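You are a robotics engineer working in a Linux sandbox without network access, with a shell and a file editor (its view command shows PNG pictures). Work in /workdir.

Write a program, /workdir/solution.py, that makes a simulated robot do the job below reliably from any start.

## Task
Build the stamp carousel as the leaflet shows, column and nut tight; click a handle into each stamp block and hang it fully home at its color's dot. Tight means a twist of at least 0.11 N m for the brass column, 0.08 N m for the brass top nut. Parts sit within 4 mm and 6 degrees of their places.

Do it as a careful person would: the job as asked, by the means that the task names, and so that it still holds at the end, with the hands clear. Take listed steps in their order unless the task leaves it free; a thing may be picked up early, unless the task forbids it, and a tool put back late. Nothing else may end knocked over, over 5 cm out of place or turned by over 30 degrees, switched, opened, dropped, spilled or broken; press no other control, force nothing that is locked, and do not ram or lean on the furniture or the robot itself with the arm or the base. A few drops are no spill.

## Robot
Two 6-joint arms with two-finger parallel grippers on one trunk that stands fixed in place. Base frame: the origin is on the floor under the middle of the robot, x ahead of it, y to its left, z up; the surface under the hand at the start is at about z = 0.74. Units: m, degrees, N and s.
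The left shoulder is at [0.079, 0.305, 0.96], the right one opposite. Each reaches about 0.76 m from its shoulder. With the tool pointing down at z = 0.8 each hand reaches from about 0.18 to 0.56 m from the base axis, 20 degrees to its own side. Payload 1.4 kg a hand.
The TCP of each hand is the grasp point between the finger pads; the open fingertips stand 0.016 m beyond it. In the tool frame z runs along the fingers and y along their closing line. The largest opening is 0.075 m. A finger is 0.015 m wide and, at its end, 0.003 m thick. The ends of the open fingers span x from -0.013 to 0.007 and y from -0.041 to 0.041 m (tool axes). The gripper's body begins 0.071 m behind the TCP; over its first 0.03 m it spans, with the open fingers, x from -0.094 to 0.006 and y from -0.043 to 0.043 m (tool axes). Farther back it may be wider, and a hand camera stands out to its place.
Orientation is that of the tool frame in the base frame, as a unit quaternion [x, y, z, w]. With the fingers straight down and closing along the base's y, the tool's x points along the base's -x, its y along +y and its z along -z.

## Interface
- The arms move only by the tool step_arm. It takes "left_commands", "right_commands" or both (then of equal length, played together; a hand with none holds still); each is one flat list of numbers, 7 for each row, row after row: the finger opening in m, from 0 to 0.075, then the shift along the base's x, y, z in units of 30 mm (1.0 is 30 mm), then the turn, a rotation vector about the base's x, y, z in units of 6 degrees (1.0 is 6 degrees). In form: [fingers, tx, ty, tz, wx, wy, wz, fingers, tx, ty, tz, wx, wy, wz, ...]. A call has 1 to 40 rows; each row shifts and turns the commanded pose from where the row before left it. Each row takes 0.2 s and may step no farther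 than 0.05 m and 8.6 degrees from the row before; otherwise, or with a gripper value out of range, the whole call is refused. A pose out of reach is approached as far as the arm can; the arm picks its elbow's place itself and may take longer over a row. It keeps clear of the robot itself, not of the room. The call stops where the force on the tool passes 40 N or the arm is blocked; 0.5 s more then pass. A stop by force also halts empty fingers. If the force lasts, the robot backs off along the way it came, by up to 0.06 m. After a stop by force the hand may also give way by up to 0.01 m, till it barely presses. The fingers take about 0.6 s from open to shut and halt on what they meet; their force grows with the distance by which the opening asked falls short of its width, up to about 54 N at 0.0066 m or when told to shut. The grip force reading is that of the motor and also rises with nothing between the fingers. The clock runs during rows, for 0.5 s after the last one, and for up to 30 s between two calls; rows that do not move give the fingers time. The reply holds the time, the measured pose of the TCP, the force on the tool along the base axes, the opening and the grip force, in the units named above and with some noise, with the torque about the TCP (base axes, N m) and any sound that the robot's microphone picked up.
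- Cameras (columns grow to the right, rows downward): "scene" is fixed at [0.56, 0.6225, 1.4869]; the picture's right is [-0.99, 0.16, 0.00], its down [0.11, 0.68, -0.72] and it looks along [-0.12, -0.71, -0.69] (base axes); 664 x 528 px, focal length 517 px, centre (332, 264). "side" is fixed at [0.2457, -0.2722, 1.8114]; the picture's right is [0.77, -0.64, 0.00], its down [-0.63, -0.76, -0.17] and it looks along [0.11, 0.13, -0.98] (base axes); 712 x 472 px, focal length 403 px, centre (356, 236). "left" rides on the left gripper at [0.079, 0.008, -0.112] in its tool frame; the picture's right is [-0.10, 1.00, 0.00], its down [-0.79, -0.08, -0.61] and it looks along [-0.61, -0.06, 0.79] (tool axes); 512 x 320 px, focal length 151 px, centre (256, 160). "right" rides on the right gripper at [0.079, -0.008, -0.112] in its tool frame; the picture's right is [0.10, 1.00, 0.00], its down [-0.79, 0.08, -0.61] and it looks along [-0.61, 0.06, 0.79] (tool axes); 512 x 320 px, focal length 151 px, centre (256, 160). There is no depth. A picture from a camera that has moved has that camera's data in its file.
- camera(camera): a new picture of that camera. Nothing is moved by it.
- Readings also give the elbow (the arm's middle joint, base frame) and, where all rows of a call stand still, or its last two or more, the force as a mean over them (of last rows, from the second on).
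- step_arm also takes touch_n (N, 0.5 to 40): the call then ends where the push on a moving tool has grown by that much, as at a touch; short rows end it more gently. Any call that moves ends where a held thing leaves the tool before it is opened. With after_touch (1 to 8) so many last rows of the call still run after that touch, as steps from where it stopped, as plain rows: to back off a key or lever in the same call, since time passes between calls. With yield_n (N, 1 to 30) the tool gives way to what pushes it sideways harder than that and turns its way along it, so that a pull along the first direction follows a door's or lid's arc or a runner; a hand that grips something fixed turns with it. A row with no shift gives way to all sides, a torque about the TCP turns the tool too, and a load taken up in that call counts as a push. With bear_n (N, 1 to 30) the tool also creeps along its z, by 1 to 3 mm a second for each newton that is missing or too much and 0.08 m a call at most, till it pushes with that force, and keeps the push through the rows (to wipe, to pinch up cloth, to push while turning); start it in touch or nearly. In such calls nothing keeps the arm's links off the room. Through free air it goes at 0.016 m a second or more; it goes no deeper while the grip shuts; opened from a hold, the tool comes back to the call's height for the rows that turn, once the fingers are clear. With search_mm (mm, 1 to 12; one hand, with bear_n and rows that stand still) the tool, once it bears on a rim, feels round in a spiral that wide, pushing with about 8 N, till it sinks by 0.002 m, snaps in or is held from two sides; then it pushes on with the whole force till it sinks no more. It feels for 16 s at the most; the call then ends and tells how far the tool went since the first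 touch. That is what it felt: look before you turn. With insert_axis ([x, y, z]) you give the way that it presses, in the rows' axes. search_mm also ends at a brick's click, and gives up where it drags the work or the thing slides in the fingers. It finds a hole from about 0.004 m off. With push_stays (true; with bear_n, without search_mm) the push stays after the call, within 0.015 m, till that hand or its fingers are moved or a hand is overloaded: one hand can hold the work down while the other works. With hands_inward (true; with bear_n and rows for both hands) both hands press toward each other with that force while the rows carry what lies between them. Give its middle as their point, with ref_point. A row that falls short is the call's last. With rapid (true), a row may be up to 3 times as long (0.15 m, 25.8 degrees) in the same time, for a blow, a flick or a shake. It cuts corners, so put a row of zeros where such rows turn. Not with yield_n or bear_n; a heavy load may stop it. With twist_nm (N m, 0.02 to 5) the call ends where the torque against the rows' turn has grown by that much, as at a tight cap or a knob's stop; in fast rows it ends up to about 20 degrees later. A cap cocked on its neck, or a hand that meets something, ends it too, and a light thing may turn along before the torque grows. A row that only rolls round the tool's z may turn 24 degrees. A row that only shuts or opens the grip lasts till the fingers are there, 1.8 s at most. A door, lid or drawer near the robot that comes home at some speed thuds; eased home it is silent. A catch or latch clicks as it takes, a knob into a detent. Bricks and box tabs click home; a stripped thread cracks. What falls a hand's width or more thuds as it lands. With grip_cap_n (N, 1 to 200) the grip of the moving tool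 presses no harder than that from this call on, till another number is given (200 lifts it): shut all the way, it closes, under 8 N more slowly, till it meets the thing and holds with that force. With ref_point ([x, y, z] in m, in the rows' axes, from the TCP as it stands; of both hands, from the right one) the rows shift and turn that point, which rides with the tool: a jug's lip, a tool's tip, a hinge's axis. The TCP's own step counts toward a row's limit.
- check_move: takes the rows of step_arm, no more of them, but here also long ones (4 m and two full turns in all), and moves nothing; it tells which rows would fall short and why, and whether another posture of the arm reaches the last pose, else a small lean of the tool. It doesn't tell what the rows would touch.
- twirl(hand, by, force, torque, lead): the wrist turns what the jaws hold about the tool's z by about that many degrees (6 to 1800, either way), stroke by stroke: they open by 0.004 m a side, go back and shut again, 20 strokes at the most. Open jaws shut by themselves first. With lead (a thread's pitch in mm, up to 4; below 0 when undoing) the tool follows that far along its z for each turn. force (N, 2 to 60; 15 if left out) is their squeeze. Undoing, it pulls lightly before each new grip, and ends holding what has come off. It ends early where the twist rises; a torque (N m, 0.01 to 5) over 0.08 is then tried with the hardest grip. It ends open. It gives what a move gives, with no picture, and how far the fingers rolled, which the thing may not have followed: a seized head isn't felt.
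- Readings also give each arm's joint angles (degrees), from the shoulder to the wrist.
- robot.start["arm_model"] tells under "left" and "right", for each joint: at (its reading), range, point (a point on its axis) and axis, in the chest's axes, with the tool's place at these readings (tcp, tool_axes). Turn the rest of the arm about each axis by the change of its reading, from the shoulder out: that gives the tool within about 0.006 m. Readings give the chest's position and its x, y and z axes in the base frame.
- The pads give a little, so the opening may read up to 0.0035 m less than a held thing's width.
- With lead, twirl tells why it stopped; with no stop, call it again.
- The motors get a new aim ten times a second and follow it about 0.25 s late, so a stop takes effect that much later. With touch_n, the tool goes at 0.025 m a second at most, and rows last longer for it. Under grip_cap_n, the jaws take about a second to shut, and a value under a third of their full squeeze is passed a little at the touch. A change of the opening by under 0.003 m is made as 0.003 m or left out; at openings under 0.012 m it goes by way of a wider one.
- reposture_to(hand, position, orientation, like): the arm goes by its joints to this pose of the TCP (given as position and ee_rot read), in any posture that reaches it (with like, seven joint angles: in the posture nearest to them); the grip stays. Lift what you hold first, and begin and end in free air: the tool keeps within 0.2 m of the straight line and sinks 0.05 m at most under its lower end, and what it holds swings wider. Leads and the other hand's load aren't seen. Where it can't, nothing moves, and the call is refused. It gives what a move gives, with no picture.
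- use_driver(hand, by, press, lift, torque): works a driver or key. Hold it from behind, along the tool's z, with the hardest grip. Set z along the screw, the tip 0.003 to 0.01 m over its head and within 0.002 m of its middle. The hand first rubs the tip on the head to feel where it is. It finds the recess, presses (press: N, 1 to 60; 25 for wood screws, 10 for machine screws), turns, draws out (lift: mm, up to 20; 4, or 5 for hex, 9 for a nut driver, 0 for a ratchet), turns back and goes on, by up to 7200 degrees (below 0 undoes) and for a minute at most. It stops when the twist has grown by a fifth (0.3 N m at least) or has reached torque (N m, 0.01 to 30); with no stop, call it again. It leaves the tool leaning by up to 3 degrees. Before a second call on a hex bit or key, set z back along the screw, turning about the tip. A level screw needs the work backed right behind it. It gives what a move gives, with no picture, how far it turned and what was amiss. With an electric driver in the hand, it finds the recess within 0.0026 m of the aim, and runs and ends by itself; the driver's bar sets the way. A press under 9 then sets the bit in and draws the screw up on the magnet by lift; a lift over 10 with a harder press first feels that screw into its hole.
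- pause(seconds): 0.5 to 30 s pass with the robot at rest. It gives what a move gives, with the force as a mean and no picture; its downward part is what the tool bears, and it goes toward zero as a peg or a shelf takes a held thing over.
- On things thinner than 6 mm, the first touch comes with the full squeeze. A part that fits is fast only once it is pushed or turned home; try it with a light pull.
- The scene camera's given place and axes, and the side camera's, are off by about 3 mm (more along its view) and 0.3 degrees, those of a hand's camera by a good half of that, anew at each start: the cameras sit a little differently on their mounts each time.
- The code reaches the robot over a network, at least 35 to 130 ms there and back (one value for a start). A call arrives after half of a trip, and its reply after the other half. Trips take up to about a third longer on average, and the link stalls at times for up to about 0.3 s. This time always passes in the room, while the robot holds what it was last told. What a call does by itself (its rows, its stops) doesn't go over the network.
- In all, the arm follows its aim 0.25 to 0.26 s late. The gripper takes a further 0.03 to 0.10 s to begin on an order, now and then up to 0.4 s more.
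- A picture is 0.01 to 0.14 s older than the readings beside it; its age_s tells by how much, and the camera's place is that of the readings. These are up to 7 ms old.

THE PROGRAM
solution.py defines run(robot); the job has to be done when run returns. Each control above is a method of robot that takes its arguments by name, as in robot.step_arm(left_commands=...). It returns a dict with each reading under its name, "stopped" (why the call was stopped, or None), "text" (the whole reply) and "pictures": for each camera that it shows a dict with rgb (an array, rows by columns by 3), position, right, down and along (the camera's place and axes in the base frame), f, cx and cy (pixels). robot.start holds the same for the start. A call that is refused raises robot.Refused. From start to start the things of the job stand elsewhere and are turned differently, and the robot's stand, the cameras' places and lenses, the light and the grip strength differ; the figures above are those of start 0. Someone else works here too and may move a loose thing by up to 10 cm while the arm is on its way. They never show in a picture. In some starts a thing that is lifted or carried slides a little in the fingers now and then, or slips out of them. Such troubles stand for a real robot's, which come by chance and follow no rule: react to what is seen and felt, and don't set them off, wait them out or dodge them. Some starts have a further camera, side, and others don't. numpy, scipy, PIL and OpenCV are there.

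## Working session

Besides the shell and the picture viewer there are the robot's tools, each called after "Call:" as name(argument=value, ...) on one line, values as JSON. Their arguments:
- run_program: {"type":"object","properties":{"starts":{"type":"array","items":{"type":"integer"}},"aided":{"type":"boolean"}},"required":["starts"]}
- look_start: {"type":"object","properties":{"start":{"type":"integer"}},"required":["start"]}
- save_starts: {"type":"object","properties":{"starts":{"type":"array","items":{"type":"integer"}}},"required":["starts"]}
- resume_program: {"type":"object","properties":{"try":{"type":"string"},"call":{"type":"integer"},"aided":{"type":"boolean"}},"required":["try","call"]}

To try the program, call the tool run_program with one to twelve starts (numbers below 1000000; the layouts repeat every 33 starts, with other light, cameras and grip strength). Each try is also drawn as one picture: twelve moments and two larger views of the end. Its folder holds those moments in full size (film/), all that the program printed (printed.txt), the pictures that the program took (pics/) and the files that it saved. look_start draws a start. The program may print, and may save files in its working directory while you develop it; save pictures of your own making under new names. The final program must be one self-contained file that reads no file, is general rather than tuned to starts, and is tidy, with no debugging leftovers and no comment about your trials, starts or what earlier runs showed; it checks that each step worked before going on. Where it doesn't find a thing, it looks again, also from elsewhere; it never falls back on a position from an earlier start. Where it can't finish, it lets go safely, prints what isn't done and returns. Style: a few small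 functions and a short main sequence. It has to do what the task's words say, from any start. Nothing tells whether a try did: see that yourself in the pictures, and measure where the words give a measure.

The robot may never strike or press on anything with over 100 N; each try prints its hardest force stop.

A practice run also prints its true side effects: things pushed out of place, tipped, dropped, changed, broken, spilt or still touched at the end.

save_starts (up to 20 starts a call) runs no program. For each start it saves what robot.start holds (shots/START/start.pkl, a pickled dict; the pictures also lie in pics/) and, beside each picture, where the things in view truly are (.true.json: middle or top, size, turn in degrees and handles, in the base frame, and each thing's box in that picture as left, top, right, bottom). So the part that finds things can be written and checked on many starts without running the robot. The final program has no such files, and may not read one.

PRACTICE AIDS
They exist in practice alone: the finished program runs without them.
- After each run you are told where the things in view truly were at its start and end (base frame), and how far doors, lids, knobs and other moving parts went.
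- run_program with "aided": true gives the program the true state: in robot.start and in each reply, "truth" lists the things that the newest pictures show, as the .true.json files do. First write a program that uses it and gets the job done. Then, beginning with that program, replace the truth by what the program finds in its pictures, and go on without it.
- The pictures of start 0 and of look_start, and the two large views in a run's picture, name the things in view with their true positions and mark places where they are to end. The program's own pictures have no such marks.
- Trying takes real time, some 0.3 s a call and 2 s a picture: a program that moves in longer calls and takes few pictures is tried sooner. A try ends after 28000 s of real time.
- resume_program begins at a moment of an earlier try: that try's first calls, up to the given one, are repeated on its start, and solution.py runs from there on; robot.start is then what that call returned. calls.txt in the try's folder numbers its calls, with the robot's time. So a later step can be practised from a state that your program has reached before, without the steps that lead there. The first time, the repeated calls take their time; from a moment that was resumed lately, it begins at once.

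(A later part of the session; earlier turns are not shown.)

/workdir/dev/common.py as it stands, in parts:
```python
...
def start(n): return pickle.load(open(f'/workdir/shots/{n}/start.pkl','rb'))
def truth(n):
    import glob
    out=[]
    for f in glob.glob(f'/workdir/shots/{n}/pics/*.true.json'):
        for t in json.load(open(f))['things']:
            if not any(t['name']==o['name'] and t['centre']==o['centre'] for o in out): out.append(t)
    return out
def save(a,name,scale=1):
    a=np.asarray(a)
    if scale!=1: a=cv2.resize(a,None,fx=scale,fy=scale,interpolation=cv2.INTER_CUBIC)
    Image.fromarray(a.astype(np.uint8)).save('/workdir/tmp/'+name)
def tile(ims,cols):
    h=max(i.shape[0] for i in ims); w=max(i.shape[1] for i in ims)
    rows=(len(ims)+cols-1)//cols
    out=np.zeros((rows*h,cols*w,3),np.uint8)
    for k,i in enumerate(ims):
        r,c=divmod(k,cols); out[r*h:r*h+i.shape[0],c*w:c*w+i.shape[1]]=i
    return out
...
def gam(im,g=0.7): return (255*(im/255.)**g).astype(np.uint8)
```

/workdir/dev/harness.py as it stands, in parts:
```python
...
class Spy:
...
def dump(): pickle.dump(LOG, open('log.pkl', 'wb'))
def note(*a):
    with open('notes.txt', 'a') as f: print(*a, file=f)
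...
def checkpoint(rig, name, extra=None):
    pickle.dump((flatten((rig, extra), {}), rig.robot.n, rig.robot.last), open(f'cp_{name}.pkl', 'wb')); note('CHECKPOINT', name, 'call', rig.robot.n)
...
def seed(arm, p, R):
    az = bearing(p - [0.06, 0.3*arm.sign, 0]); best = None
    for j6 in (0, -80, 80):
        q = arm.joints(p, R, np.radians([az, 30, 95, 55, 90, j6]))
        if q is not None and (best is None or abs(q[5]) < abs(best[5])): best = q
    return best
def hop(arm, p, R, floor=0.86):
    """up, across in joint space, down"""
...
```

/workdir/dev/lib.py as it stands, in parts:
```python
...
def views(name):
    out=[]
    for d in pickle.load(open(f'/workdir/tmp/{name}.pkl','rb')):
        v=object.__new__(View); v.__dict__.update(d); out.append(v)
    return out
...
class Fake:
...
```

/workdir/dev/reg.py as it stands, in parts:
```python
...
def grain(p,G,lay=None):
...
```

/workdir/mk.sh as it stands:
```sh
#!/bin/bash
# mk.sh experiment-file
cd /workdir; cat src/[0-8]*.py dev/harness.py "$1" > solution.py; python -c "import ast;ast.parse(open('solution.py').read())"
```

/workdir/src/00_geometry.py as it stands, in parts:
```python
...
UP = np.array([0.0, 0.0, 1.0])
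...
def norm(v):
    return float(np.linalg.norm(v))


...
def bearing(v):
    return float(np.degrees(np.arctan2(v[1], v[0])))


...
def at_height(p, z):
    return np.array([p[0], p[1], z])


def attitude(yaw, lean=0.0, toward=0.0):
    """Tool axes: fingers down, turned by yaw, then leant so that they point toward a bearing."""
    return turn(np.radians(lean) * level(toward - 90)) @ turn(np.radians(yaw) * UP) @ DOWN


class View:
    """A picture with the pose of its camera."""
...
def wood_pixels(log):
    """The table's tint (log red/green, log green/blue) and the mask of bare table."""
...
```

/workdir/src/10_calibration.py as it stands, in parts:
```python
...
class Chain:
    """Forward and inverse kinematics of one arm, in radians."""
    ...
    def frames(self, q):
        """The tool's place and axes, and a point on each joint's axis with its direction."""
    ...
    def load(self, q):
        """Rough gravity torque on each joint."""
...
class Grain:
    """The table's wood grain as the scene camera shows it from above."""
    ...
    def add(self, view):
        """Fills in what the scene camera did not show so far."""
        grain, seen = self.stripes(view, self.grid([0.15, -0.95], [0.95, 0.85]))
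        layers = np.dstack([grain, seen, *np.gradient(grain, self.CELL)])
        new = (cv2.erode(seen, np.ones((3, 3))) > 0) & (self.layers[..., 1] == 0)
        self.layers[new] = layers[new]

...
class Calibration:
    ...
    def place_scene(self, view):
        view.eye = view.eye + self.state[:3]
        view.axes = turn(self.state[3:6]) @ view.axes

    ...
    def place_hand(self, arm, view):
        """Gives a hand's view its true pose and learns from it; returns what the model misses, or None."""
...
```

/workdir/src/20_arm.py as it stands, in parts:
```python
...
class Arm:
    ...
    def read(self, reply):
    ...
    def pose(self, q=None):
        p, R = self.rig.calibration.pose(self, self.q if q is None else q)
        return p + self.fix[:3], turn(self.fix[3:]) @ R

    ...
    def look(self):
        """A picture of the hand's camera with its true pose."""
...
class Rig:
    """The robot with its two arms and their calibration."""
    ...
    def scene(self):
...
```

View /workdir/tmp/a.png

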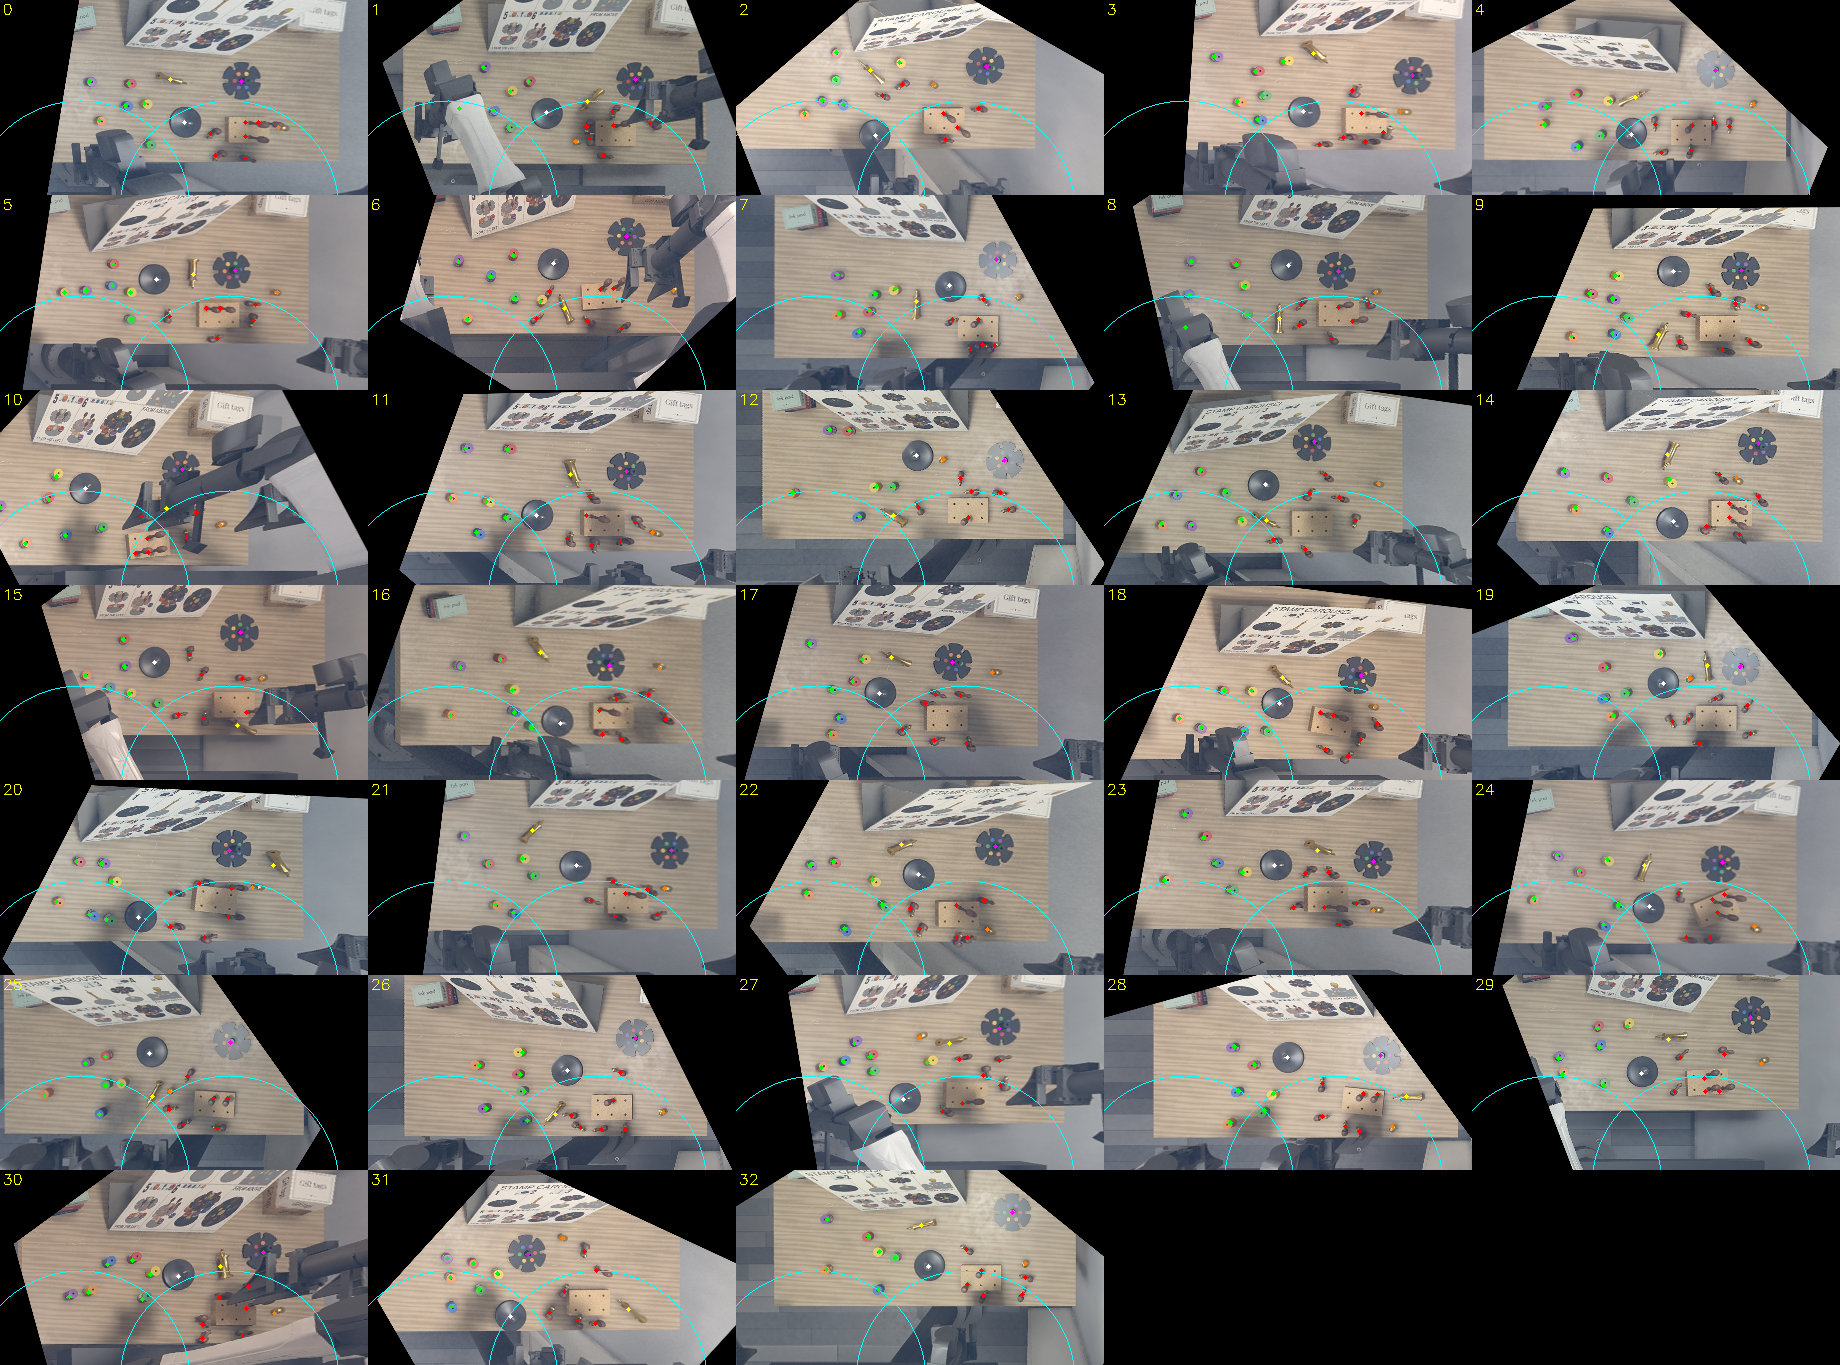

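```bash
cd /workdir && cat > dev/v8.py <<'E'
from lib import *
np.set_printoptions(precision=4,suppress=True,linewidth=190)
for n,h in ((0,'left'),(0,'right'),(7,'right')):
    s=start(n); c=Chain(s['arm_model'][h],np.array(s['chest position'])); print(s['chest position'],np.degrees(c.limits))
    p,R,P,A=c.frames(np.radians([0,0,90,0,90,0])); print(p,'\n',R,'\n',np.c_[P,A])
print([ (n,start(n)['chest position']) for n in range(1,12)])
for n in range(33):
    T=truth(n); r=lambda t:min(np.hypot(t['centre'][0]-0.06,t['centre'][1]-y) for y in (0.3,-0.3))
    print(n,[(t['name'].split()[0] if 'block' in t['name'] else t['name'].split()[-1],round(r(t),3)) for t in T if r(t)>0.62 and any(k in t['name'] for k in ('wheel','block','column','nut','handle','foot'))])
E
cd dev && python v8.py
```

```text
[0.0, 0.0, 0.9598] [[-148.  -88.    2.  -88.    2. -118.]
 [ 173.  118.  175.   88.  178.  118.]]
[0.5654 0.3    1.2399] 
 [[ 0.      0.0001  1.    ]
 [ 0.0001  1.     -0.0001]
 [-1.      0.0001  0.    ]] 
 [[ 0.06    0.3     0.9189  0.      0.     -1.    ]
 [ 0.08    0.3     0.9598 -0.      1.      0.    ]
 [ 0.08    0.3     1.2238 -0.      1.      0.    ]
 [ 0.325   0.3     1.2839 -0.      1.      0.    ]
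 [ 0.3991  0.3     1.3234 -0.     -0.0001  1.    ]
 [ 0.4343  0.3     1.2838 -1.      0.     -0.    ]]
[0.0, 0.0, 0.9598] [[-148.  -88.    2.  -88.    2. -118.]
 [ 173.  118.  175.   88.  178.  118.]]
[ 0.5653 -0.3     1.2398] 
 [[-0.      0.0001  1.    ]
 [ 0.0001  1.     -0.0001]
 [-1.      0.0001 -0.    ]] 
 [[ 0.06   -0.3     0.9189  0.      0.      1.    ]
 [ 0.08   -0.3     0.9598  0.0001  1.      0.    ]
 [ 0.08   -0.3     1.2238  0.0001  1.      0.    ]
 [ 0.325  -0.3     1.2838  0.0001  1.      0.    ]
 [ 0.399  -0.3     1.3232 -0.      0.     -1.    ]
 [ 0.4343 -0.3     1.2838  1.     -0.0001 -0.    ]]
[-0.0003, -0.0, 0.9598] [[-148.  -88.    2.  -88.    2. -118.]
 [ 173.  118.  175.   88.  178.  118.]]
[ 0.565  -0.3     1.2397] 
 [[ 0.      0.0001  1.    ]
 [ 0.      1.     -0.0001]
 [-1.      0.      0.    ]] 
 [[ 0.0597 -0.3     0.9189  0.      0.      1.    ]
 [ 0.0797 -0.3     0.9598  0.      1.      0.    ]
 [ 0.0797 -0.3     1.2238  0.      1.     -0.    ]
 [ 0.3247 -0.3     1.2837  0.      1.      0.    ]
 [ 0.3986 -0.3     1.3233  0.     -0.     -1.    ]
 [ 0.434  -0.3     1.2837  1.     -0.0001 -0.    ]]
[(1, [0.0002, -0.0001, 0.9601]), (2, [0.0, 0.0001, 0.96]), (3, [-0.0001, 0.0, 0.9599]), (4, [0.0002, -0.0002, 0.9599]), (5, [-0.0002, 0.0, 0.9601]), (6, [-0.0, 0.0001, 0.9602]), (7, [-0.0003, -0.0, 0.9598]), (8, [-0.0, 0.0002, 0.96]), (9, [0.0001, 0.0, 0.96]), (10, [-0.0002, -0.0001, 0.9601]), (11, [0.0, 0.0002, 0.96])]
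0 []
1 []
2 [('red', np.float64(0.634)), ('yellow', np.float64(0.649))]
3 [('wheel', np.float64(0.622)), ('red', np.float64(0.625)), ('yellow', np.float64(0.629)), ('purple', np.float64(0.624)), ('column', np.float64(0.632))]
4 []
5 []
6 [('wheel', np.float64(0.685)), ('red', np.float64(0.652))]
7 []
8 []
9 []
10 []
11 [('red', np.float64(0.648))]
12 [('red', np.float64(0.69)), ('purple', np.float64(0.683))]
13 [('wheel', np.float64(0.638))]
14 [('wheel', np.float64(0.664))]
15 [('wheel', np.float64(0.653)), ('red', np.float64(0.645))]
16 []
17 [('column', np.float64(0.625))]
18 []
19 [('purple', np.float64(0.632))]
20 []
21 [('wheel', np.float64(0.629)), ('purple', np.float64(0.621)), ('column', np.float64(0.69))]
22 [('column', np.float64(0.636))]
23 [('purple', np.float64(0.701))]
24 []
25 []
26 []
27 [('wheel', np.float64(0.639))]
28 []
29 [('wheel', np.float64(0.697)), ('red', np.float64(0.651)), ('yellow', np.float64(0.7))]
30 []
31 []
32 [('wheel', np.float64(0.694)), ('purple', np.float64(0.646)), ('column', np.float64(0.644))]
```

```bash
cd /workdir && cat > dev/e13.py <<'E'
def experiment(robot):
    rig=Rig(Spy(robot)); T=robot.start['truth']
    for a in rig.arms: hop(a,[0.19,0.3*a.sign,0.96],attitude(0))
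    rig.scene()
    for a in rig.arms:
        s=a.sign
        for p,R in (([0.31,0.3*s,0.91],attitude(0,15,0)),([0.50,0.33*s,0.9],attitude(35*s,22,0)),([0.50,0.08*s,0.9],attitude(-15*s,28,-25*s)),([0.33,0.05*s,0.9],attitude(-70*s,10,-40*s))):
            hop(a,p,R); v=a.look(); note('cal',a.name,v.placed,a.fix*[1000,1000,1000,57,57,57])
        hop(a,[0.22,0.33*a.sign,0.94],attitude(0))
    rig.scene(); checkpoint(rig,'cal')
    for name in ('nut','column','wheel','foot','handle','yellow','orange'):
        ts=[t for t in rig.robot.truth if name in t['name']]
        for t in ts[:2]:
            c=np.array(t['centre']); a=min(rig.arms,key=lambda a:norm(c-[0.06,0.3*a.sign,0])); az=bearing(c-[0.06,0.3*a.sign,0])
            for lean in (0,15,30,45):
                R=attitude(az,lean,az); p=c-R[:,2]*0.075+UP*0.02
                if seed(a,p,R) is not None and seed(a,at_height(p,0.86),R) is not None: break
            else: continue
            a.opening=0.05; hop(a,p,R); a.look()
            if abs(p[1])<0.15: hop(a,[0.25,0.33*a.sign,0.94],attitude(0))
E
./mk.sh dev/e13.py
```

```text
(no output)
```

Call:
run_program(starts=[2,4,7,10,12,15,19,21,23,27,29,31], aided=true)

```text
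start 2: the program ran to its end; ended at 80 s after 42 calls; force stops 0; side effects: none; picture: runs/019_start2/film.png
truly, at the start (base frame, m): carousel foot middle [0.357, 0.062, 0.755], turned -9.0 degrees; slotted wheel middle [0.636, -0.382, 0.751], turned 163.0 degrees; red stamp block middle [0.689, 0.219, 0.75], turned 23.0 degrees; orange stamp block middle [0.445, 0.345, 0.75], turned 27.0 degrees; yellow stamp block middle [0.652, -0.035, 0.75], turned -171.0 degrees; green stamp block middle [0.582, 0.221, 0.75], turned -100.0 degrees; blue stamp block middle [0.483, 0.192, 0.75], turned 42.0 degrees; purple stamp block middle [0.498, 0.273, 0.75], turned 12.0 degrees; brass column middle [0.617, 0.082, 0.754], turned 48.0 degrees; brass top nut middle [0.563, -0.17, 0.752], turned -144.0 degrees; stamp handle middle [0.518, 0.035, 0.752], turned 75.0 degrees; stamp handle middle [0.341, -0.219, 0.752], turned 177.0 degrees; stamp handle middle [0.392, -0.265, 0.774], turned -90.0 degrees; stamp handle middle [0.561, -0.044, 0.752], turned 121.0 degrees; stamp handle middle [0.448, -0.21, 0.774], turned -90.0 degrees; stamp handle middle [0.465, -0.348, 0.752], turned 94.0 degrees
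truly, at the end (base frame, m): carousel foot middle [0.357, 0.062, 0.755], turned -9.0 degrees; slotted wheel middle [0.636, -0.382, 0.751], turned 163.0 degrees; red stamp block middle [0.689, 0.219, 0.75], turned 23.0 degrees; orange stamp block middle [0.445, 0.345, 0.75], turned 27.0 degrees; yellow stamp block middle [0.652, -0.035, 0.75], turned -171.0 degrees; green stamp block middle [0.582, 0.221, 0.75], turned -100.0 degrees; blue stamp block middle [0.483, 0.192, 0.75], turned 42.0 degrees; purple stamp block middle [0.498, 0.273, 0.75], turned 12.0 degrees; brass column middle [0.617, 0.082, 0.754], turned 48.0 degrees; brass top nut middle [0.563, -0.17, 0.752], turned -144.0 degrees; stamp handle middle [0.518, 0.035, 0.752], turned 75.0 degrees; stamp handle middle [0.341, -0.219, 0.752], turned 177.0 degrees; stamp handle middle [0.392, -0.265, 0.774], turned -90.0 degrees; stamp handle middle [0.561, -0.044, 0.752], turned 121.0 degrees; stamp handle middle [0.448, -0.21, 0.774], turned -90.0 degrees; stamp handle middle [0.465, -0.348, 0.752], turned 94.0 degrees

start 4: the program ran to its end; ended at 78 s after 42 calls; force stops 0; side effects: none; picture: runs/019_start4/film.png
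truly, at the start (base frame, m): carousel foot middle [0.362, -0.016, 0.755], turned -92.0 degrees; slotted wheel middle [0.619, -0.354, 0.751], turned 78.0 degrees; red stamp block middle [0.521, 0.199, 0.75], turned -159.0 degrees; orange stamp block middle [0.401, 0.33, 0.75], turned -80.0 degrees; yellow stamp block middle [0.496, 0.066, 0.75], turned 21.0 degrees; green stamp block middle [0.358, 0.1, 0.75], turned -141.0 degrees; blue stamp block middle [0.313, 0.195, 0.75], turned 167.0 degrees; purple stamp block middle [0.474, 0.324, 0.75], turned 25.0 degrees; brass column middle [0.51, -0.034, 0.754], turned -65.0 degrees; brass top nut middle [0.484, -0.504, 0.752], turned 24.0 degrees; stamp handle middle [0.289, -0.138, 0.752], turned 96.0 degrees; stamp handle middle [0.298, -0.256, 0.755], turned 173.0 degrees; stamp handle middle [0.395, -0.411, 0.752], turned -86.0 degrees; stamp handle middle [0.403, -0.115, 0.752], turned -175.0 degrees; stamp handle middle [0.398, -0.26, 0.774], turned -90.0 degrees; stamp handle middle [0.409, -0.351, 0.751], turned -46.0 degrees
truly, at the end (base frame, m): carousel foot middle [0.362, -0.016, 0.755], turned -92.0 degrees; slotted wheel middle [0.619, -0.354, 0.751], turned 78.0 degrees; red stamp block middle [0.521, 0.199, 0.75], turned -159.0 degrees; orange stamp block middle [0.401, 0.33, 0.75], turned -80.0 degrees; yellow stamp block middle [0.496, 0.066, 0.75], turned 21.0 degrees; green stamp block middle [0.358, 0.1, 0.75], turned -141.0 degrees; blue stamp block middle [0.313, 0.195, 0.75], turned 167.0 degrees; purple stamp block middle [0.474, 0.324, 0.75], turned 25.0 degrees; brass column middle [0.51, -0.034, 0.754], turned -65.0 degrees; brass top nut middle [0.484, -0.504, 0.752], turned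 24.0 degrees; stamp handle middle [0.289, -0.138, 0.752], turned 96.0 degrees; stamp handle middle [0.298, -0.256, 0.755], turned 173.0 degrees; stamp handle middle [0.395, -0.411, 0.752], turned -86.0 degrees; stamp handle middle [0.403, -0.115, 0.752], turned -175.0 degrees; stamp handle middle [0.398, -0.26, 0.774], turned -90.0 degrees; stamp handle middle [0.409, -0.351, 0.751], turned -46.0 degrees

start 7: the program ran to its end; ended at 71 s after 40 calls; force stops 0; side effects: none; picture: runs/019_start7/film.png
truly, at the start (base frame, m): carousel foot middle [0.538, -0.235, 0.755], turned -28.0 degrees; slotted wheel middle [0.644, -0.423, 0.751], turned 92.0 degrees; red stamp block middle [0.44, 0.085, 0.75], turned -19.0 degrees; orange stamp block middle [0.426, 0.207, 0.75], turned -105.0 degrees; yellow stamp block middle [0.526, -0.018, 0.75], turned 130.0 degrees; green stamp block middle [0.507, 0.064, 0.75], turned 175.0 degrees; blue stamp block middle [0.356, 0.128, 0.75], turned 22.0 degrees; purple stamp block middle [0.583, 0.213, 0.75], turned 48.0 degrees; brass column middle [0.473, -0.103, 0.754], turned -2.0 degrees; brass top nut middle [0.498, -0.51, 0.752], turned 58.0 degrees; stamp handle middle [0.282, -0.318, 0.752], turned 19.0 degrees; stamp handle middle [0.302, -0.366, 0.752], turned -177.0 degrees; stamp handle middle [0.298, -0.412, 0.752], turned 35.0 degrees; stamp handle middle [0.402, -0.247, 0.755], turned 106.0 degrees; stamp handle middle [0.402, -0.349, 0.774], turned -91.0 degrees; stamp handle middle [0.484, -0.371, 0.752], turned -139.0 degrees
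truly, at the end (base frame, m): carousel foot middle [0.538, -0.235, 0.755], turned -28.0 degrees; slotted wheel middle [0.644, -0.423, 0.751], turned 92.0 degrees; red stamp block middle [0.44, 0.085, 0.75], turned -19.0 degrees; orange stamp block middle [0.426, 0.207, 0.75], turned -105.0 degrees; yellow stamp block middle [0.526, -0.018, 0.75], turned 130.0 degrees; green stamp block middle [0.507, 0.064, 0.75], turned 175.0 degrees; blue stamp block middle [0.356, 0.128, 0.75], turned 22.0 degrees; purple stamp block middle [0.583, 0.213, 0.75], turned 48.0 degrees; brass column middle [0.473, -0.103, 0.754], turned -2.0 degrees; brass top nut middle [0.498, -0.51, 0.752], turned 58.0 degrees; stamp handle middle [0.282, -0.318, 0.752], turned 19.0 degrees; stamp handle middle [0.302, -0.366, 0.752], turned -177.0 degrees; stamp handle middle [0.298, -0.412, 0.752], turned 35.0 degrees; stamp handle middle [0.402, -0.247, 0.755], turned 106.0 degrees; stamp handle middle [0.402, -0.349, 0.774], turned -91.0 degrees; stamp handle middle [0.484, -0.371, 0.752], turned -139.0 degrees

start 10: the program ran to its end; ended at 82 s after 42 calls; force stops 0; side effects: none; picture: runs/019_start10/film.png
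truly, at the start (base frame, m): carousel foot middle [0.505, 0.276, 0.755], turned 171.0 degrees; slotted wheel middle [0.581, -0.11, 0.751], turned 125.0 degrees; red stamp block middle [0.463, 0.428, 0.75], turned 179.0 degrees; orange stamp block middle [0.286, 0.518, 0.75], turned -116.0 degrees; yellow stamp block middle [0.555, 0.395, 0.75], turned -135.0 degrees; green stamp block middle [0.346, 0.216, 0.75], turned -166.0 degrees; blue stamp block middle [0.318, 0.359, 0.75], turned -123.0 degrees; purple stamp block middle [0.43, 0.619, 0.75], turned 76.0 degrees; brass column middle [0.426, -0.047, 0.754], turned 43.0 degrees; brass top nut middle [0.36, -0.26, 0.752], turned 52.0 degrees; stamp handle middle [0.246, 0.08, 0.774], turned -84.0 degrees; stamp handle middle [0.251, 0.026, 0.774], turned -84.0 degrees; stamp handle middle [0.312, -0.127, 0.752], turned 27.0 degrees; stamp handle middle [0.393, 0.054, 0.752], turned 120.0 degrees; stamp handle middle [0.307, 0.031, 0.774], turned -84.0 degrees; stamp handle middle [0.41, -0.164, 0.752], turned -71.0 degrees
truly, at the end (base frame, m): carousel foot middle [0.505, 0.276, 0.755], turned 171.0 degrees; slotted wheel middle [0.581, -0.11, 0.751], turned 125.0 degrees; red stamp block middle [0.463, 0.428, 0.75], turned 179.0 degrees; orange stamp block middle [0.286, 0.518, 0.75], turned -116.0 degrees; yellow stamp block middle [0.555, 0.395, 0.75], turned -135.0 degrees; green stamp block middle [0.346, 0.216, 0.75], turned -166.0 degrees; blue stamp block middle [0.318, 0.359, 0.75], turned -123.0 degrees; purple stamp block middle [0.43, 0.619, 0.75], turned 76.0 degrees; brass column middle [0.426, -0.047, 0.754], turned 43.0 degrees; brass top nut middle [0.36, -0.26, 0.752], turned 52.0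 degrees; stamp handle middle [0.246, 0.08, 0.774], turned -84.0 degrees; stamp handle middle [0.251, 0.026, 0.774], turned -84.0 degrees; stamp handle middle [0.312, -0.127, 0.752], turned 27.0 degrees; stamp handle middle [0.393, 0.054, 0.752], turned 120.0 degrees; stamp handle middle [0.307, 0.031, 0.774], turned -84.0 degrees; stamp handle middle [0.41, -0.164, 0.752], turned -71.0 degrees

start 12: the program ran to its end; ended at 80 s after 42 calls; force stops 0; side effects: none; picture: runs/019_start12/film.png
truly, at the start (base frame, m): carousel foot middle [0.639, -0.102, 0.755], turned 81.0 degrees; slotted wheel middle [0.62, -0.452, 0.751], turned -76.0 degrees; red stamp block middle [0.737, 0.167, 0.75], turned -16.0 degrees; orange stamp block middle [0.489, 0.393, 0.75], turned 82.0 degrees; yellow stamp block middle [0.514, 0.06, 0.75], turned -75.0 degrees; green stamp block middle [0.516, -0.008, 0.75], turned -60.0 degrees; blue stamp block middle [0.395, 0.127, 0.75], turned -141.0 degrees; purple stamp block middle [0.741, 0.245, 0.75], turned -11.0 degrees; brass column middle [0.397, -0.009, 0.754], turned 59.0 degrees; brass top nut middle [0.622, -0.209, 0.752], turned -62.0 degrees; stamp handle middle [0.43, -0.111, 0.752], turned 32.0 degrees; stamp handle middle [0.392, -0.31, 0.774], turned -90.0 degrees; stamp handle middle [0.422, -0.469, 0.752], turned -172.0 degrees; stamp handle middle [0.548, -0.279, 0.752], turned 175.0 degrees; stamp handle middle [0.493, -0.321, 0.752], turned -2.0 degrees; stamp handle middle [0.49, -0.436, 0.752], turned -100.0 degrees
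truly, at the end (base frame, m): carousel foot middle [0.639, -0.102, 0.755], turned 81.0 degrees; slotted wheel middle [0.62, -0.452, 0.751], turned -76.0 degrees; red stamp block middle [0.737, 0.167, 0.75], turned -16.0 degrees; orange stamp block middle [0.489, 0.393, 0.75], turned 82.0 degrees; yellow stamp block middle [0.514, 0.06, 0.75], turned -75.0 degrees; green stamp block middle [0.516, -0.008, 0.75], turned -60.0 degrees; blue stamp block middle [0.395, 0.127, 0.75], turned -141.0 degrees; purple stamp block middle [0.741, 0.245, 0.75], turned -11.0 degrees; brass column middle [0.397, -0.009, 0.754], turned 59.0 degrees; brass top nut middle [0.622, -0.209, 0.752], turned -62.0 degrees; stamp handle middle [0.43, -0.111, 0.752], turned 32.0 degrees; stamp handle middle [0.392, -0.31, 0.774], turned -90.0 degrees; stamp handle middle [0.422, -0.469, 0.752], turned -172.0 degrees; stamp handle middle [0.548, -0.279, 0.752], turned 175.0 degrees; stamp handle middle [0.493, -0.321, 0.752], turned -2.0 degrees; stamp handle middle [0.49, -0.436, 0.752], turned -100.0 degrees

start 15: the program ran to its end; ended at 76 s after 41 calls; force stops 0; side effects: none; picture: runs/019_start15/film.png
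truly, at the start (base frame, m): carousel foot middle [0.592, 0.001, 0.755], turned -3.0 degrees; slotted wheel middle [0.712, -0.341, 0.751], turned -90.0 degrees; red stamp block middle [0.681, 0.126, 0.75], turned -91.0 degrees; orange stamp block middle [0.537, 0.277, 0.75], turned 134.0 degrees; yellow stamp block middle [0.466, 0.101, 0.75], turned 149.0 degrees; green stamp block middle [0.428, -0.006, 0.75], turned 115.0 degrees; blue stamp block middle [0.489, 0.185, 0.75], turned -144.0 degrees; purple stamp block middle [0.574, 0.121, 0.75], turned -102.0 degrees; brass column middle [0.338, -0.332, 0.753], turned 149.0 degrees; brass top nut middle [0.527, -0.425, 0.752], turned -58.0 degrees; stamp handle middle [0.381, -0.095, 0.752], turned -76.0 degrees; stamp handle middle [0.367, -0.193, 0.752], turned -87.0 degrees; stamp handle middle [0.392, -0.365, 0.774], turned -90.0 degrees; stamp handle middle [0.624, -0.136, 0.752], turned 178.0 degrees; stamp handle middle [0.543, -0.186, 0.752], turned 152.0 degrees; stamp handle middle [0.525, -0.349, 0.752], turned 170.0 degrees
truly, at the end (base frame, m): carousel foot middle [0.592, 0.001, 0.755], turned -3.0 degrees; slotted wheel middle [0.712, -0.341, 0.751], turned -90.0 degrees; red stamp block middle [0.681, 0.126, 0.75], turned -91.0 degrees; orange stamp block middle [0.537, 0.277, 0.75], turned 134.0 degrees; yellow stamp block middle [0.466, 0.101, 0.75], turned 149.0 degrees; green stamp block middle [0.428, -0.006, 0.75], turned 115.0 degrees; blue stamp block middle [0.489, 0.185, 0.75], turned -144.0 degrees; purple stamp block middle [0.574, 0.121, 0.75], turned -102.0 degrees; brass column middle [0.338, -0.332, 0.753], turned 149.0 degrees; brass top nut middle [0.527, -0.425,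 0.752], turned -58.0 degrees; stamp handle middle [0.381, -0.095, 0.752], turned -76.0 degrees; stamp handle middle [0.367, -0.193, 0.752], turned -87.0 degrees; stamp handle middle [0.392, -0.365, 0.774], turned -90.0 degrees; stamp handle middle [0.624, -0.136, 0.752], turned 178.0 degrees; stamp handle middle [0.543, -0.186, 0.752], turned 152.0 degrees; stamp handle middle [0.525, -0.349, 0.752], turned 170.0 degrees

start 19: the program ran to its end; ended at 72 s after 41 calls; force stops 0; side effects: none; picture: runs/019_start19/film.png
truly, at the start (base frame, m): carousel foot middle [0.507, -0.144, 0.755], turned 177.0 degrees; slotted wheel middle [0.573, -0.453, 0.751], turned -6.0 degrees; red stamp block middle [0.571, 0.084, 0.75], turned -87.0 degrees; orange stamp block middle [0.378, 0.052, 0.75], turned 156.0 degrees; yellow stamp block middle [0.625, -0.135, 0.75], turned 148.0 degrees; green stamp block middle [0.469, -0.002, 0.75], turned 111.0 degrees; blue stamp block middle [0.448, 0.086, 0.75], turned 62.0 degrees; purple stamp block middle [0.686, 0.216, 0.75], turned -18.0 degrees; brass column middle [0.578, -0.321, 0.754], turned 8.0 degrees; brass top nut middle [0.525, -0.255, 0.752], turned -126.0 degrees; stamp handle middle [0.355, -0.18, 0.752], turned -146.0 degrees; stamp handle middle [0.266, -0.292, 0.752], turned -19.0 degrees; stamp handle middle [0.306, -0.492, 0.752], turned -75.0 degrees; stamp handle middle [0.364, -0.244, 0.751], turned 57.0 degrees; stamp handle middle [0.446, -0.355, 0.752], turned 109.0 degrees; stamp handle middle [0.418, -0.483, 0.752], turned -39.0 degrees
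truly, at the end (base frame, m): carousel foot middle [0.507, -0.144, 0.755], turned 177.0 degrees; slotted wheel middle [0.573, -0.453, 0.751], turned -6.0 degrees; red stamp block middle [0.571, 0.084, 0.75], turned -87.0 degrees; orange stamp block middle [0.378, 0.052, 0.75], turned 156.0 degrees; yellow stamp block middle [0.625, -0.135, 0.75], turned 148.0 degrees; green stamp block middle [0.469, -0.002, 0.75], turned 111.0 degrees; blue stamp block middle [0.448, 0.086, 0.75], turned 62.0 degrees; purple stamp block middle [0.686, 0.216, 0.75], turned -18.0 degrees; brass column middle [0.578, -0.321, 0.754], turned 8.0 degrees; brass top nut middle [0.525, -0.255, 0.752], turned -126.0 degrees; stamp handle middle [0.355, -0.18, 0.752], turned -146.0 degrees; stamp handle middle [0.266, -0.292, 0.752], turned -19.0 degrees; stamp handle middle [0.306, -0.492, 0.752], turned -75.0 degrees; stamp handle middle [0.364, -0.244, 0.751], turned 57.0 degrees; stamp handle middle [0.446, -0.355, 0.752], turned 109.0 degrees; stamp handle middle [0.418, -0.483, 0.752], turned -39.0 degrees

start 21: the program ran to its end; ended at 75 s after 41 calls; force stops 0; side effects: none; picture: runs/019_start21/film.png
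truly, at the start (base frame, m): carousel foot middle [0.556, -0.212, 0.755], turned 46.0 degrees; slotted wheel middle [0.617, -0.593, 0.751], turned -60.0 degrees; red stamp block middle [0.567, 0.139, 0.75], turned 131.0 degrees; orange stamp block middle [0.404, 0.112, 0.75], turned -141.0 degrees; yellow stamp block middle [0.587, 0.001, 0.75], turned 45.0 degrees; green stamp block middle [0.519, -0.039, 0.75], turned 91.0 degrees; blue stamp block middle [0.37, 0.038, 0.75], turned -158.0 degrees; purple stamp block middle [0.677, 0.234, 0.75], turned -104.0 degrees; brass column middle [0.698, -0.038, 0.754], turned -46.0 degrees; brass top nut middle [0.467, -0.565, 0.752], turned -28.0 degrees; stamp handle middle [0.417, -0.274, 0.752], turned -107.0 degrees; stamp handle middle [0.354, -0.37, 0.751], turned 121.0 degrees; stamp handle middle [0.362, -0.536, 0.752], turned -61.0 degrees; stamp handle middle [0.493, -0.362, 0.751], turned -31.0 degrees; stamp handle middle [0.448, -0.41, 0.774], turned -90.0 degrees; stamp handle middle [0.461, -0.497, 0.757], turned -124.0 degrees
truly, at the end (base frame, m): carousel foot middle [0.556, -0.212, 0.755], turned 46.0 degrees; slotted wheel middle [0.617, -0.593, 0.751], turned -60.0 degrees; red stamp block middle [0.567, 0.139, 0.75], turned 131.0 degrees; orange stamp block middle [0.404, 0.112, 0.75], turned -141.0 degrees; yellow stamp block middle [0.587, 0.001, 0.75], turned 45.0 degrees; green stamp block middle [0.519, -0.039, 0.75], turned 91.0 degrees; blue stamp block middle [0.37, 0.038, 0.75], turned -158.0 degrees; purple stamp block middle [0.677, 0.234, 0.75], turned -104.0 degrees; brass column middle [0.698, -0.038, 0.754], turned -46.0 degrees; brass top nut middle [0.467, -0.565, 0.752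], turned -28.0 degrees; stamp handle middle [0.417, -0.274, 0.752], turned -107.0 degrees; stamp handle middle [0.354, -0.37, 0.751], turned 121.0 degrees; stamp handle middle [0.362, -0.536, 0.752], turned -61.0 degrees; stamp handle middle [0.493, -0.362, 0.751], turned -31.0 degrees; stamp handle middle [0.448, -0.41, 0.774], turned -90.0 degrees; stamp handle middle [0.461, -0.497, 0.757], turned -124.0 degrees

start 23: the program ran to its end; ended at 73 s after 41 calls; force stops 0; side effects: none; picture: runs/019_start23/film.png
truly, at the start (base frame, m): carousel foot middle [0.557, -0.064, 0.755], turned 3.0 degrees; slotted wheel middle [0.576, -0.456, 0.751], turned -11.0 degrees; red stamp block middle [0.671, 0.224, 0.75], turned -108.0 degrees; orange stamp block middle [0.498, 0.378, 0.75], turned 17.0 degrees; yellow stamp block middle [0.53, 0.067, 0.75], turned -148.0 degrees; green stamp block middle [0.457, 0.117, 0.75], turned 143.0 degrees; blue stamp block middle [0.565, 0.176, 0.75], turned 139.0 degrees; purple stamp block middle [0.761, 0.298, 0.75], turned -155.0 degrees; brass column middle [0.619, -0.235, 0.754], turned -114.0 degrees; brass top nut middle [0.378, -0.459, 0.752], turned 163.0 degrees; stamp handle middle [0.392, -0.139, 0.752], turned 114.0 degrees; stamp handle middle [0.392, -0.26, 0.774], turned -90.0 degrees; stamp handle middle [0.323, -0.322, 0.752], turned -165.0 degrees; stamp handle middle [0.527, -0.186, 0.752], turned 137.0 degrees; stamp handle middle [0.529, -0.276, 0.752], turned 38.0 degrees; stamp handle middle [0.406, -0.389, 0.752], turned 97.0 degrees
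truly, at the end (base frame, m): carousel foot middle [0.557, -0.064, 0.755], turned 3.0 degrees; slotted wheel middle [0.576, -0.456, 0.751], turned -11.0 degrees; red stamp block middle [0.671, 0.224, 0.75], turned -108.0 degrees; orange stamp block middle [0.498, 0.378, 0.75], turned 17.0 degrees; yellow stamp block middle [0.53, 0.067, 0.75], turned -148.0 degrees; green stamp block middle [0.457, 0.117, 0.75], turned 143.0 degrees; blue stamp block middle [0.565, 0.176, 0.75], turned 139.0 degrees; purple stamp block middle [0.761, 0.298, 0.75], turned -155.0 degrees; brass column middle [0.619, -0.235, 0.754], turned -114.0 degrees; brass top nut middle [0.378, -0.459, 0.752], turned 163.0 degrees; stamp handle middle [0.392, -0.139, 0.752], turned 114.0 degrees; stamp handle middle [0.392, -0.26, 0.774], turned -90.0 degrees; stamp handle middle [0.323, -0.322, 0.752], turned -165.0 degrees; stamp handle middle [0.527, -0.186, 0.752], turned 137.0 degrees; stamp handle middle [0.529, -0.276, 0.752], turned 38.0 degrees; stamp handle middle [0.406, -0.389, 0.752], turned 97.0 degrees

start 27: the program ran to its end; ended at 69 s after 40 calls; force stops 0; side effects: none; picture: runs/019_start27/film.png
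truly, at the start (base frame, m): carousel foot middle [0.403, -0.051, 0.755], turned 15.0 degrees; slotted wheel middle [0.685, -0.434, 0.751], turned -87.0 degrees; red stamp block middle [0.574, 0.084, 0.75], turned 177.0 degrees; orange stamp block middle [0.529, 0.278, 0.75], turned -85.0 degrees; yellow stamp block middle [0.549, -0.146, 0.75], turned -65.0 degrees; green stamp block middle [0.51, 0.079, 0.75], turned -53.0 degrees; blue stamp block middle [0.552, 0.192, 0.75], turned 77.0 degrees; purple stamp block middle [0.627, 0.146, 0.75], turned 48.0 degrees; brass column middle [0.628, -0.234, 0.754], turned -83.0 degrees; brass top nut middle [0.649, -0.114, 0.752], turned 80.0 degrees; stamp handle middle [0.353, -0.205, 0.752], turned 138.0 degrees; stamp handle middle [0.385, -0.285, 0.774], turned -92.0 degrees; stamp handle middle [0.559, -0.433, 0.752], turned -90.0 degrees; stamp handle middle [0.561, -0.272, 0.752], turned 97.0 degrees; stamp handle middle [0.5, -0.368, 0.751], turned 100.0 degrees; stamp handle middle [0.457, -0.438, 0.752], turned -2.0 degrees
truly, at the end (base frame, m): carousel foot middle [0.403, -0.051, 0.755], turned 15.0 degrees; slotted wheel middle [0.685, -0.434, 0.751], turned -87.0 degrees; red stamp block middle [0.574, 0.084, 0.75], turned 177.0 degrees; orange stamp block middle [0.529, 0.278, 0.75], turned -85.0 degrees; yellow stamp block middle [0.549, -0.146, 0.75], turned -65.0 degrees; green stamp block middle [0.51, 0.079, 0.75], turned -53.0 degrees; blue stamp block middle [0.552, 0.192, 0.75], turned 77.0 degrees; purple stamp block middle [0.627, 0.146, 0.75], turned 48.0 degrees; brass column middle [0.628, -0.234, 0.754], turned -83.0 degrees; brass top nut middle [0.649, -0.114, 0.752], turned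 80.0 degrees; stamp handle middle [0.353, -0.205, 0.752], turned 138.0 degrees; stamp handle middle [0.385, -0.285, 0.774], turned -92.0 degrees; stamp handle middle [0.559, -0.433, 0.752], turned -90.0 degrees; stamp handle middle [0.561, -0.272, 0.752], turned 97.0 degrees; stamp handle middle [0.5, -0.368, 0.751], turned 100.0 degrees; stamp handle middle [0.457, -0.438, 0.752], turned -2.0 degrees

start 29: the program ran to its end; ended at 77 s after 40 calls; force stops 0; side effects: none; picture: runs/019_start29/film.png
truly, at the start (base frame, m): carousel foot middle [0.505, -0.059, 0.755], turned -154.0 degrees; slotted wheel middle [0.729, -0.494, 0.751], turned 38.0 degrees; red stamp block middle [0.685, 0.119, 0.75], turned 174.0 degrees; orange stamp block middle [0.502, 0.258, 0.75], turned -167.0 degrees; yellow stamp block middle [0.693, -0.001, 0.75], turned -5.0 degrees; green stamp block middle [0.458, 0.096, 0.75], turned -151.0 degrees; blue stamp block middle [0.61, 0.109, 0.75], turned -98.0 degrees; purple stamp block middle [0.567, 0.274, 0.75], turned 129.0 degrees; brass column middle [0.643, -0.164, 0.754], turned 91.0 degrees; brass top nut middle [0.546, -0.539, 0.752], turned 125.0 degrees; stamp handle middle [0.435, -0.19, 0.752], turned -40.0 degrees; stamp handle middle [0.433, -0.315, 0.774], turned -87.0 degrees; stamp handle middle [0.435, -0.37, 0.774], turned -87.0 degrees; stamp handle middle [0.572, -0.215, 0.752], turned -141.0 degrees; stamp handle middle [0.488, -0.312, 0.774], turned -87.0 degrees; stamp handle middle [0.584, -0.389, 0.752], turned -105.0 degrees
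truly, at the end (base frame, m): carousel foot middle [0.505, -0.059, 0.755], turned -154.0 degrees; slotted wheel middle [0.729, -0.494, 0.751], turned 38.0 degrees; red stamp block middle [0.685, 0.119, 0.75], turned 174.0 degrees; orange stamp block middle [0.502, 0.258, 0.75], turned -167.0 degrees; yellow stamp block middle [0.693, -0.001, 0.75], turned -5.0 degrees; green stamp block middle [0.458, 0.096, 0.75], turned -151.0 degrees; blue stamp block middle [0.61, 0.109, 0.75], turned -98.0 degrees; purple stamp block middle [0.567, 0.274, 0.75], turned 129.0 degrees; brass column middle [0.643, -0.164, 0.754], turned 91.0 degrees; brass top nut middle [0.546, -0.539, 0.752], turned 125.0 degrees; stamp handle middle [0.435, -0.19, 0.752], turned -40.0 degrees; stamp handle middle [0.433, -0.315, 0.774], turned -87.0 degrees; stamp handle middle [0.435, -0.37, 0.774], turned -87.0 degrees; stamp handle middle [0.572, -0.215, 0.752], turned -141.0 degrees; stamp handle middle [0.488, -0.312, 0.774], turned -87.0 degrees; stamp handle middle [0.584, -0.389, 0.752], turned -105.0 degrees

start 31: the program ran to its end; ended at 77 s after 42 calls; force stops 0; side effects: none; picture: runs/019_start31/film.png
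truly, at the start (base frame, m): carousel foot middle [0.314, 0.048, 0.755], turned -114.0 degrees; slotted wheel middle [0.563, -0.019, 0.751], turned 5.0 degrees; red stamp block middle [0.528, 0.2, 0.75], turned -53.0 degrees; orange stamp block middle [0.472, 0.29, 0.75], turned 160.0 degrees; yellow stamp block middle [0.487, 0.104, 0.75], turned 69.0 degrees; green stamp block middle [0.424, 0.174, 0.75], turned 78.0 degrees; blue stamp block middle [0.356, 0.285, 0.75], turned 11.0 degrees; purple stamp block middle [0.548, 0.303, 0.75], turned -163.0 degrees; brass column middle [0.341, -0.422, 0.754], turned 50.0 degrees; brass top nut middle [0.627, -0.156, 0.752], turned -76.0 degrees; stamp handle middle [0.331, -0.107, 0.752], turned -29.0 degrees; stamp handle middle [0.299, -0.219, 0.755], turned -170.0 degrees; stamp handle middle [0.286, -0.289, 0.752], turned 180.0 degrees; stamp handle middle [0.416, -0.165, 0.751], turned 19.0 degrees; stamp handle middle [0.575, -0.244, 0.752], turned 171.0 degrees; stamp handle middle [0.499, -0.296, 0.769], turned 115.0 degrees
truly, at the end (base frame, m): carousel foot middle [0.314, 0.048, 0.755], turned -114.0 degrees; slotted wheel middle [0.563, -0.019, 0.751], turned 5.0 degrees; red stamp block middle [0.528, 0.2, 0.75], turned -53.0 degrees; orange stamp block middle [0.472, 0.29, 0.75], turned 160.0 degrees; yellow stamp block middle [0.487, 0.104, 0.75], turned 69.0 degrees; green stamp block middle [0.424, 0.174, 0.75], turned 78.0 degrees; blue stamp block middle [0.356, 0.285, 0.75], turned 11.0 degrees; purple stamp block middle [0.548, 0.303, 0.75], turned -163.0 degrees; brass column middle [0.341, -0.422, 0.754], turned 50.0 degrees; brass top nut middle [0.627, -0.156, 0.752], turned -76.0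 degrees; stamp handle middle [0.331, -0.107, 0.752], turned -29.0 degrees; stamp handle middle [0.299, -0.219, 0.755], turned -170.0 degrees; stamp handle middle [0.286, -0.289, 0.752], turned 180.0 degrees; stamp handle middle [0.416, -0.165, 0.751], turned 19.0 degrees; stamp handle middle [0.575, -0.244, 0.752], turned 171.0 degrees; stamp handle middle [0.499, -0.296, 0.769], turned 115.0 degrees
```

```bash
cd /workdir && grep -c False runs/019_*/notes.txt | tr '\n' ' '; cat > dev/mkviews.py <<'E'
from lib import *
for n in (2,4,7,10,12,15,19,21,23,27,29,31):
    L=load(f'019_start{n}/'[:-1]+'/..//019_start%d'%n) if 0 else pickle.load(open(f'/workdir/runs/019_start{n}/log.pkl','rb'))
    rig=Rig(Fake(L[0][2])); C=rig.calibration; out=[]; scenes=[]
    for i,(nm,k,r) in enumerate(L):
        if 'left_position' in r:
            for a in rig.arms: a.read(r)
        if nm!='camera': continue
        if 'scene' in r['pictures']:
            v=View(r['pictures']['scene'])
            if C.grain is None: C.grain=Grain(v)
            else:
                C.grain.add(v); C.covariance[:6]=0; C.covariance[:,:6]=0; C.covariance[:6,:6]=np.eye(6)*1e-14
            v.hand='scene'; v.call=i; v.arms={a.name:a.q.copy() for a in rig.arms}; scenes.append(v); continue
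        for a in rig.arms:
            if a.name in r['pictures']:
                v=View(r['pictures'][a.name]); v.q=a.q.copy(); v.raw=r['pictures'][a.name]; v.hand=a.name; v.call=i; v.width=a.width; v.arms={a.name:a.q.copy() for a in rig.arms}
                C.place_hand(a,v); out.append(v)
    res=[]
    for v in out:
        a=getattr(rig,v.hand); a.q=v.q; w=View(v.raw); fix=C.place_hand(a,w); a.fix=np.zeros(6) if fix is None else fix
        v.eye,v.axes,v.placed,v.tool=w.eye,w.axes,fix is not None,a.pose(); del v.raw; res.append('%.1f'%(1e3*norm(a.fix[:3])) if v.placed else '-')
    for v in scenes: C.place_scene(v)
    print(n,' '.join(res))
    keep=lambda v:{k:x for k,x in v.__dict__.items() if k not in('log','hidden','wood')}
    pickle.dump([keep(v) for v in scenes[-1:]+out],open(f'/workdir/tmp/s{n}.pkl','wb'))
E
python - <<'E'
s=open('/workdir/dev/lib.py').read()
s=s.replace("v.__dict__.update(d); out.append(v)","v.__dict__.update(d); v.log=np.log(v.rgb.astype(np.float32)+4); v.tint,v.wood=wood_pixels(v.log); out.append(v)")
s+="SURVEYED=(2,4,7,10,12,15,19,21,23,27,29,31)\n"
open('/workdir/dev/lib.py','w').write(s)
E
cd dev && time python mkviews.py && python - <<'E'
from lib import *
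vs=views('s31'); save(tile([gam(v.rgb) for v in vs[1:17]],4),'a.png')
E
```

```text
runs/019_start10/notes.txt:0 runs/019_start12/notes.txt:0 runs/019_start15/notes.txt:0 runs/019_start19/notes.txt:0 runs/019_start2/notes.txt:0 runs/019_start21/notes.txt:0 runs/019_start23/notes.txt:0 runs/019_start27/notes.txt:0 runs/019_start29/notes.txt:0 runs/019_start31/notes.txt:0 runs/019_start4/notes.txt:0 runs/019_start7/notes.txt:0 2 0.2 0.5 0.2 0.7 0.1 0.7 0.3 0.8 0.3 0.5 0.4 0.4 0.4 0.5 0.5 0.4
4 0.3 0.4 0.2 0.9 0.4 0.7 0.3 1.1 1.1 0.3 0.9 0.8 0.4 0.5 0.4 0.5
7 0.3 0.5 0.1 0.9 0.5 0.3 0.3 1.0 0.9 0.7 0.7 0.6 0.4 0.6 1.3 0.6
10 0.4 0.2 0.2 1.1 0.2 0.2 0.4 1.0 0.5 1.0 0.9 0.4 0.5 0.3 0.6 0.3
12 0.2 0.4 0.4 0.8 0.5 0.6 0.2 1.0 0.9 1.0 0.6 0.7 0.3 0.4 0.5 0.8
15 0.4 0.5 0.1 0.6 0.3 0.4 0.5 0.8 1.0 0.2 0.6 0.1 0.6 0.6 0.5 0.4
19 0.4 0.5 0.3 0.9 0.5 0.5 0.2 0.6 0.3 0.1 0.3 0.6 0.6 0.4 0.8 1.0
21 0.3 0.3 0.3 0.7 0.4 0.3 0.5 1.0 1.2 0.7 0.8 0.5 0.5 0.5 0.6 0.6
23 0.2 0.4 0.2 0.7 0.3 0.6 0.5 0.7 - 0.8 0.9 1.0 0.7 0.3 0.7 0.8
27 0.3 0.2 0.6 0.7 0.5 0.6 0.5 1.2 0.2 0.6 0.5 0.9 0.5 0.9 1.0 0.6
29 0.3 0.4 0.5 0.5 0.4 0.6 0.8 0.8 5.2 0.9 2.2 1.9 1.2 0.5 - 0.4
31 0.4 0.2 0.2 0.7 0.4 0.4 0.6 1.0 0.9 0.6 0.4 0.6 0.7 0.4 0.6 0.4
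real	1m18.506s
user	0m56.332s
sys	0m22.079s
```

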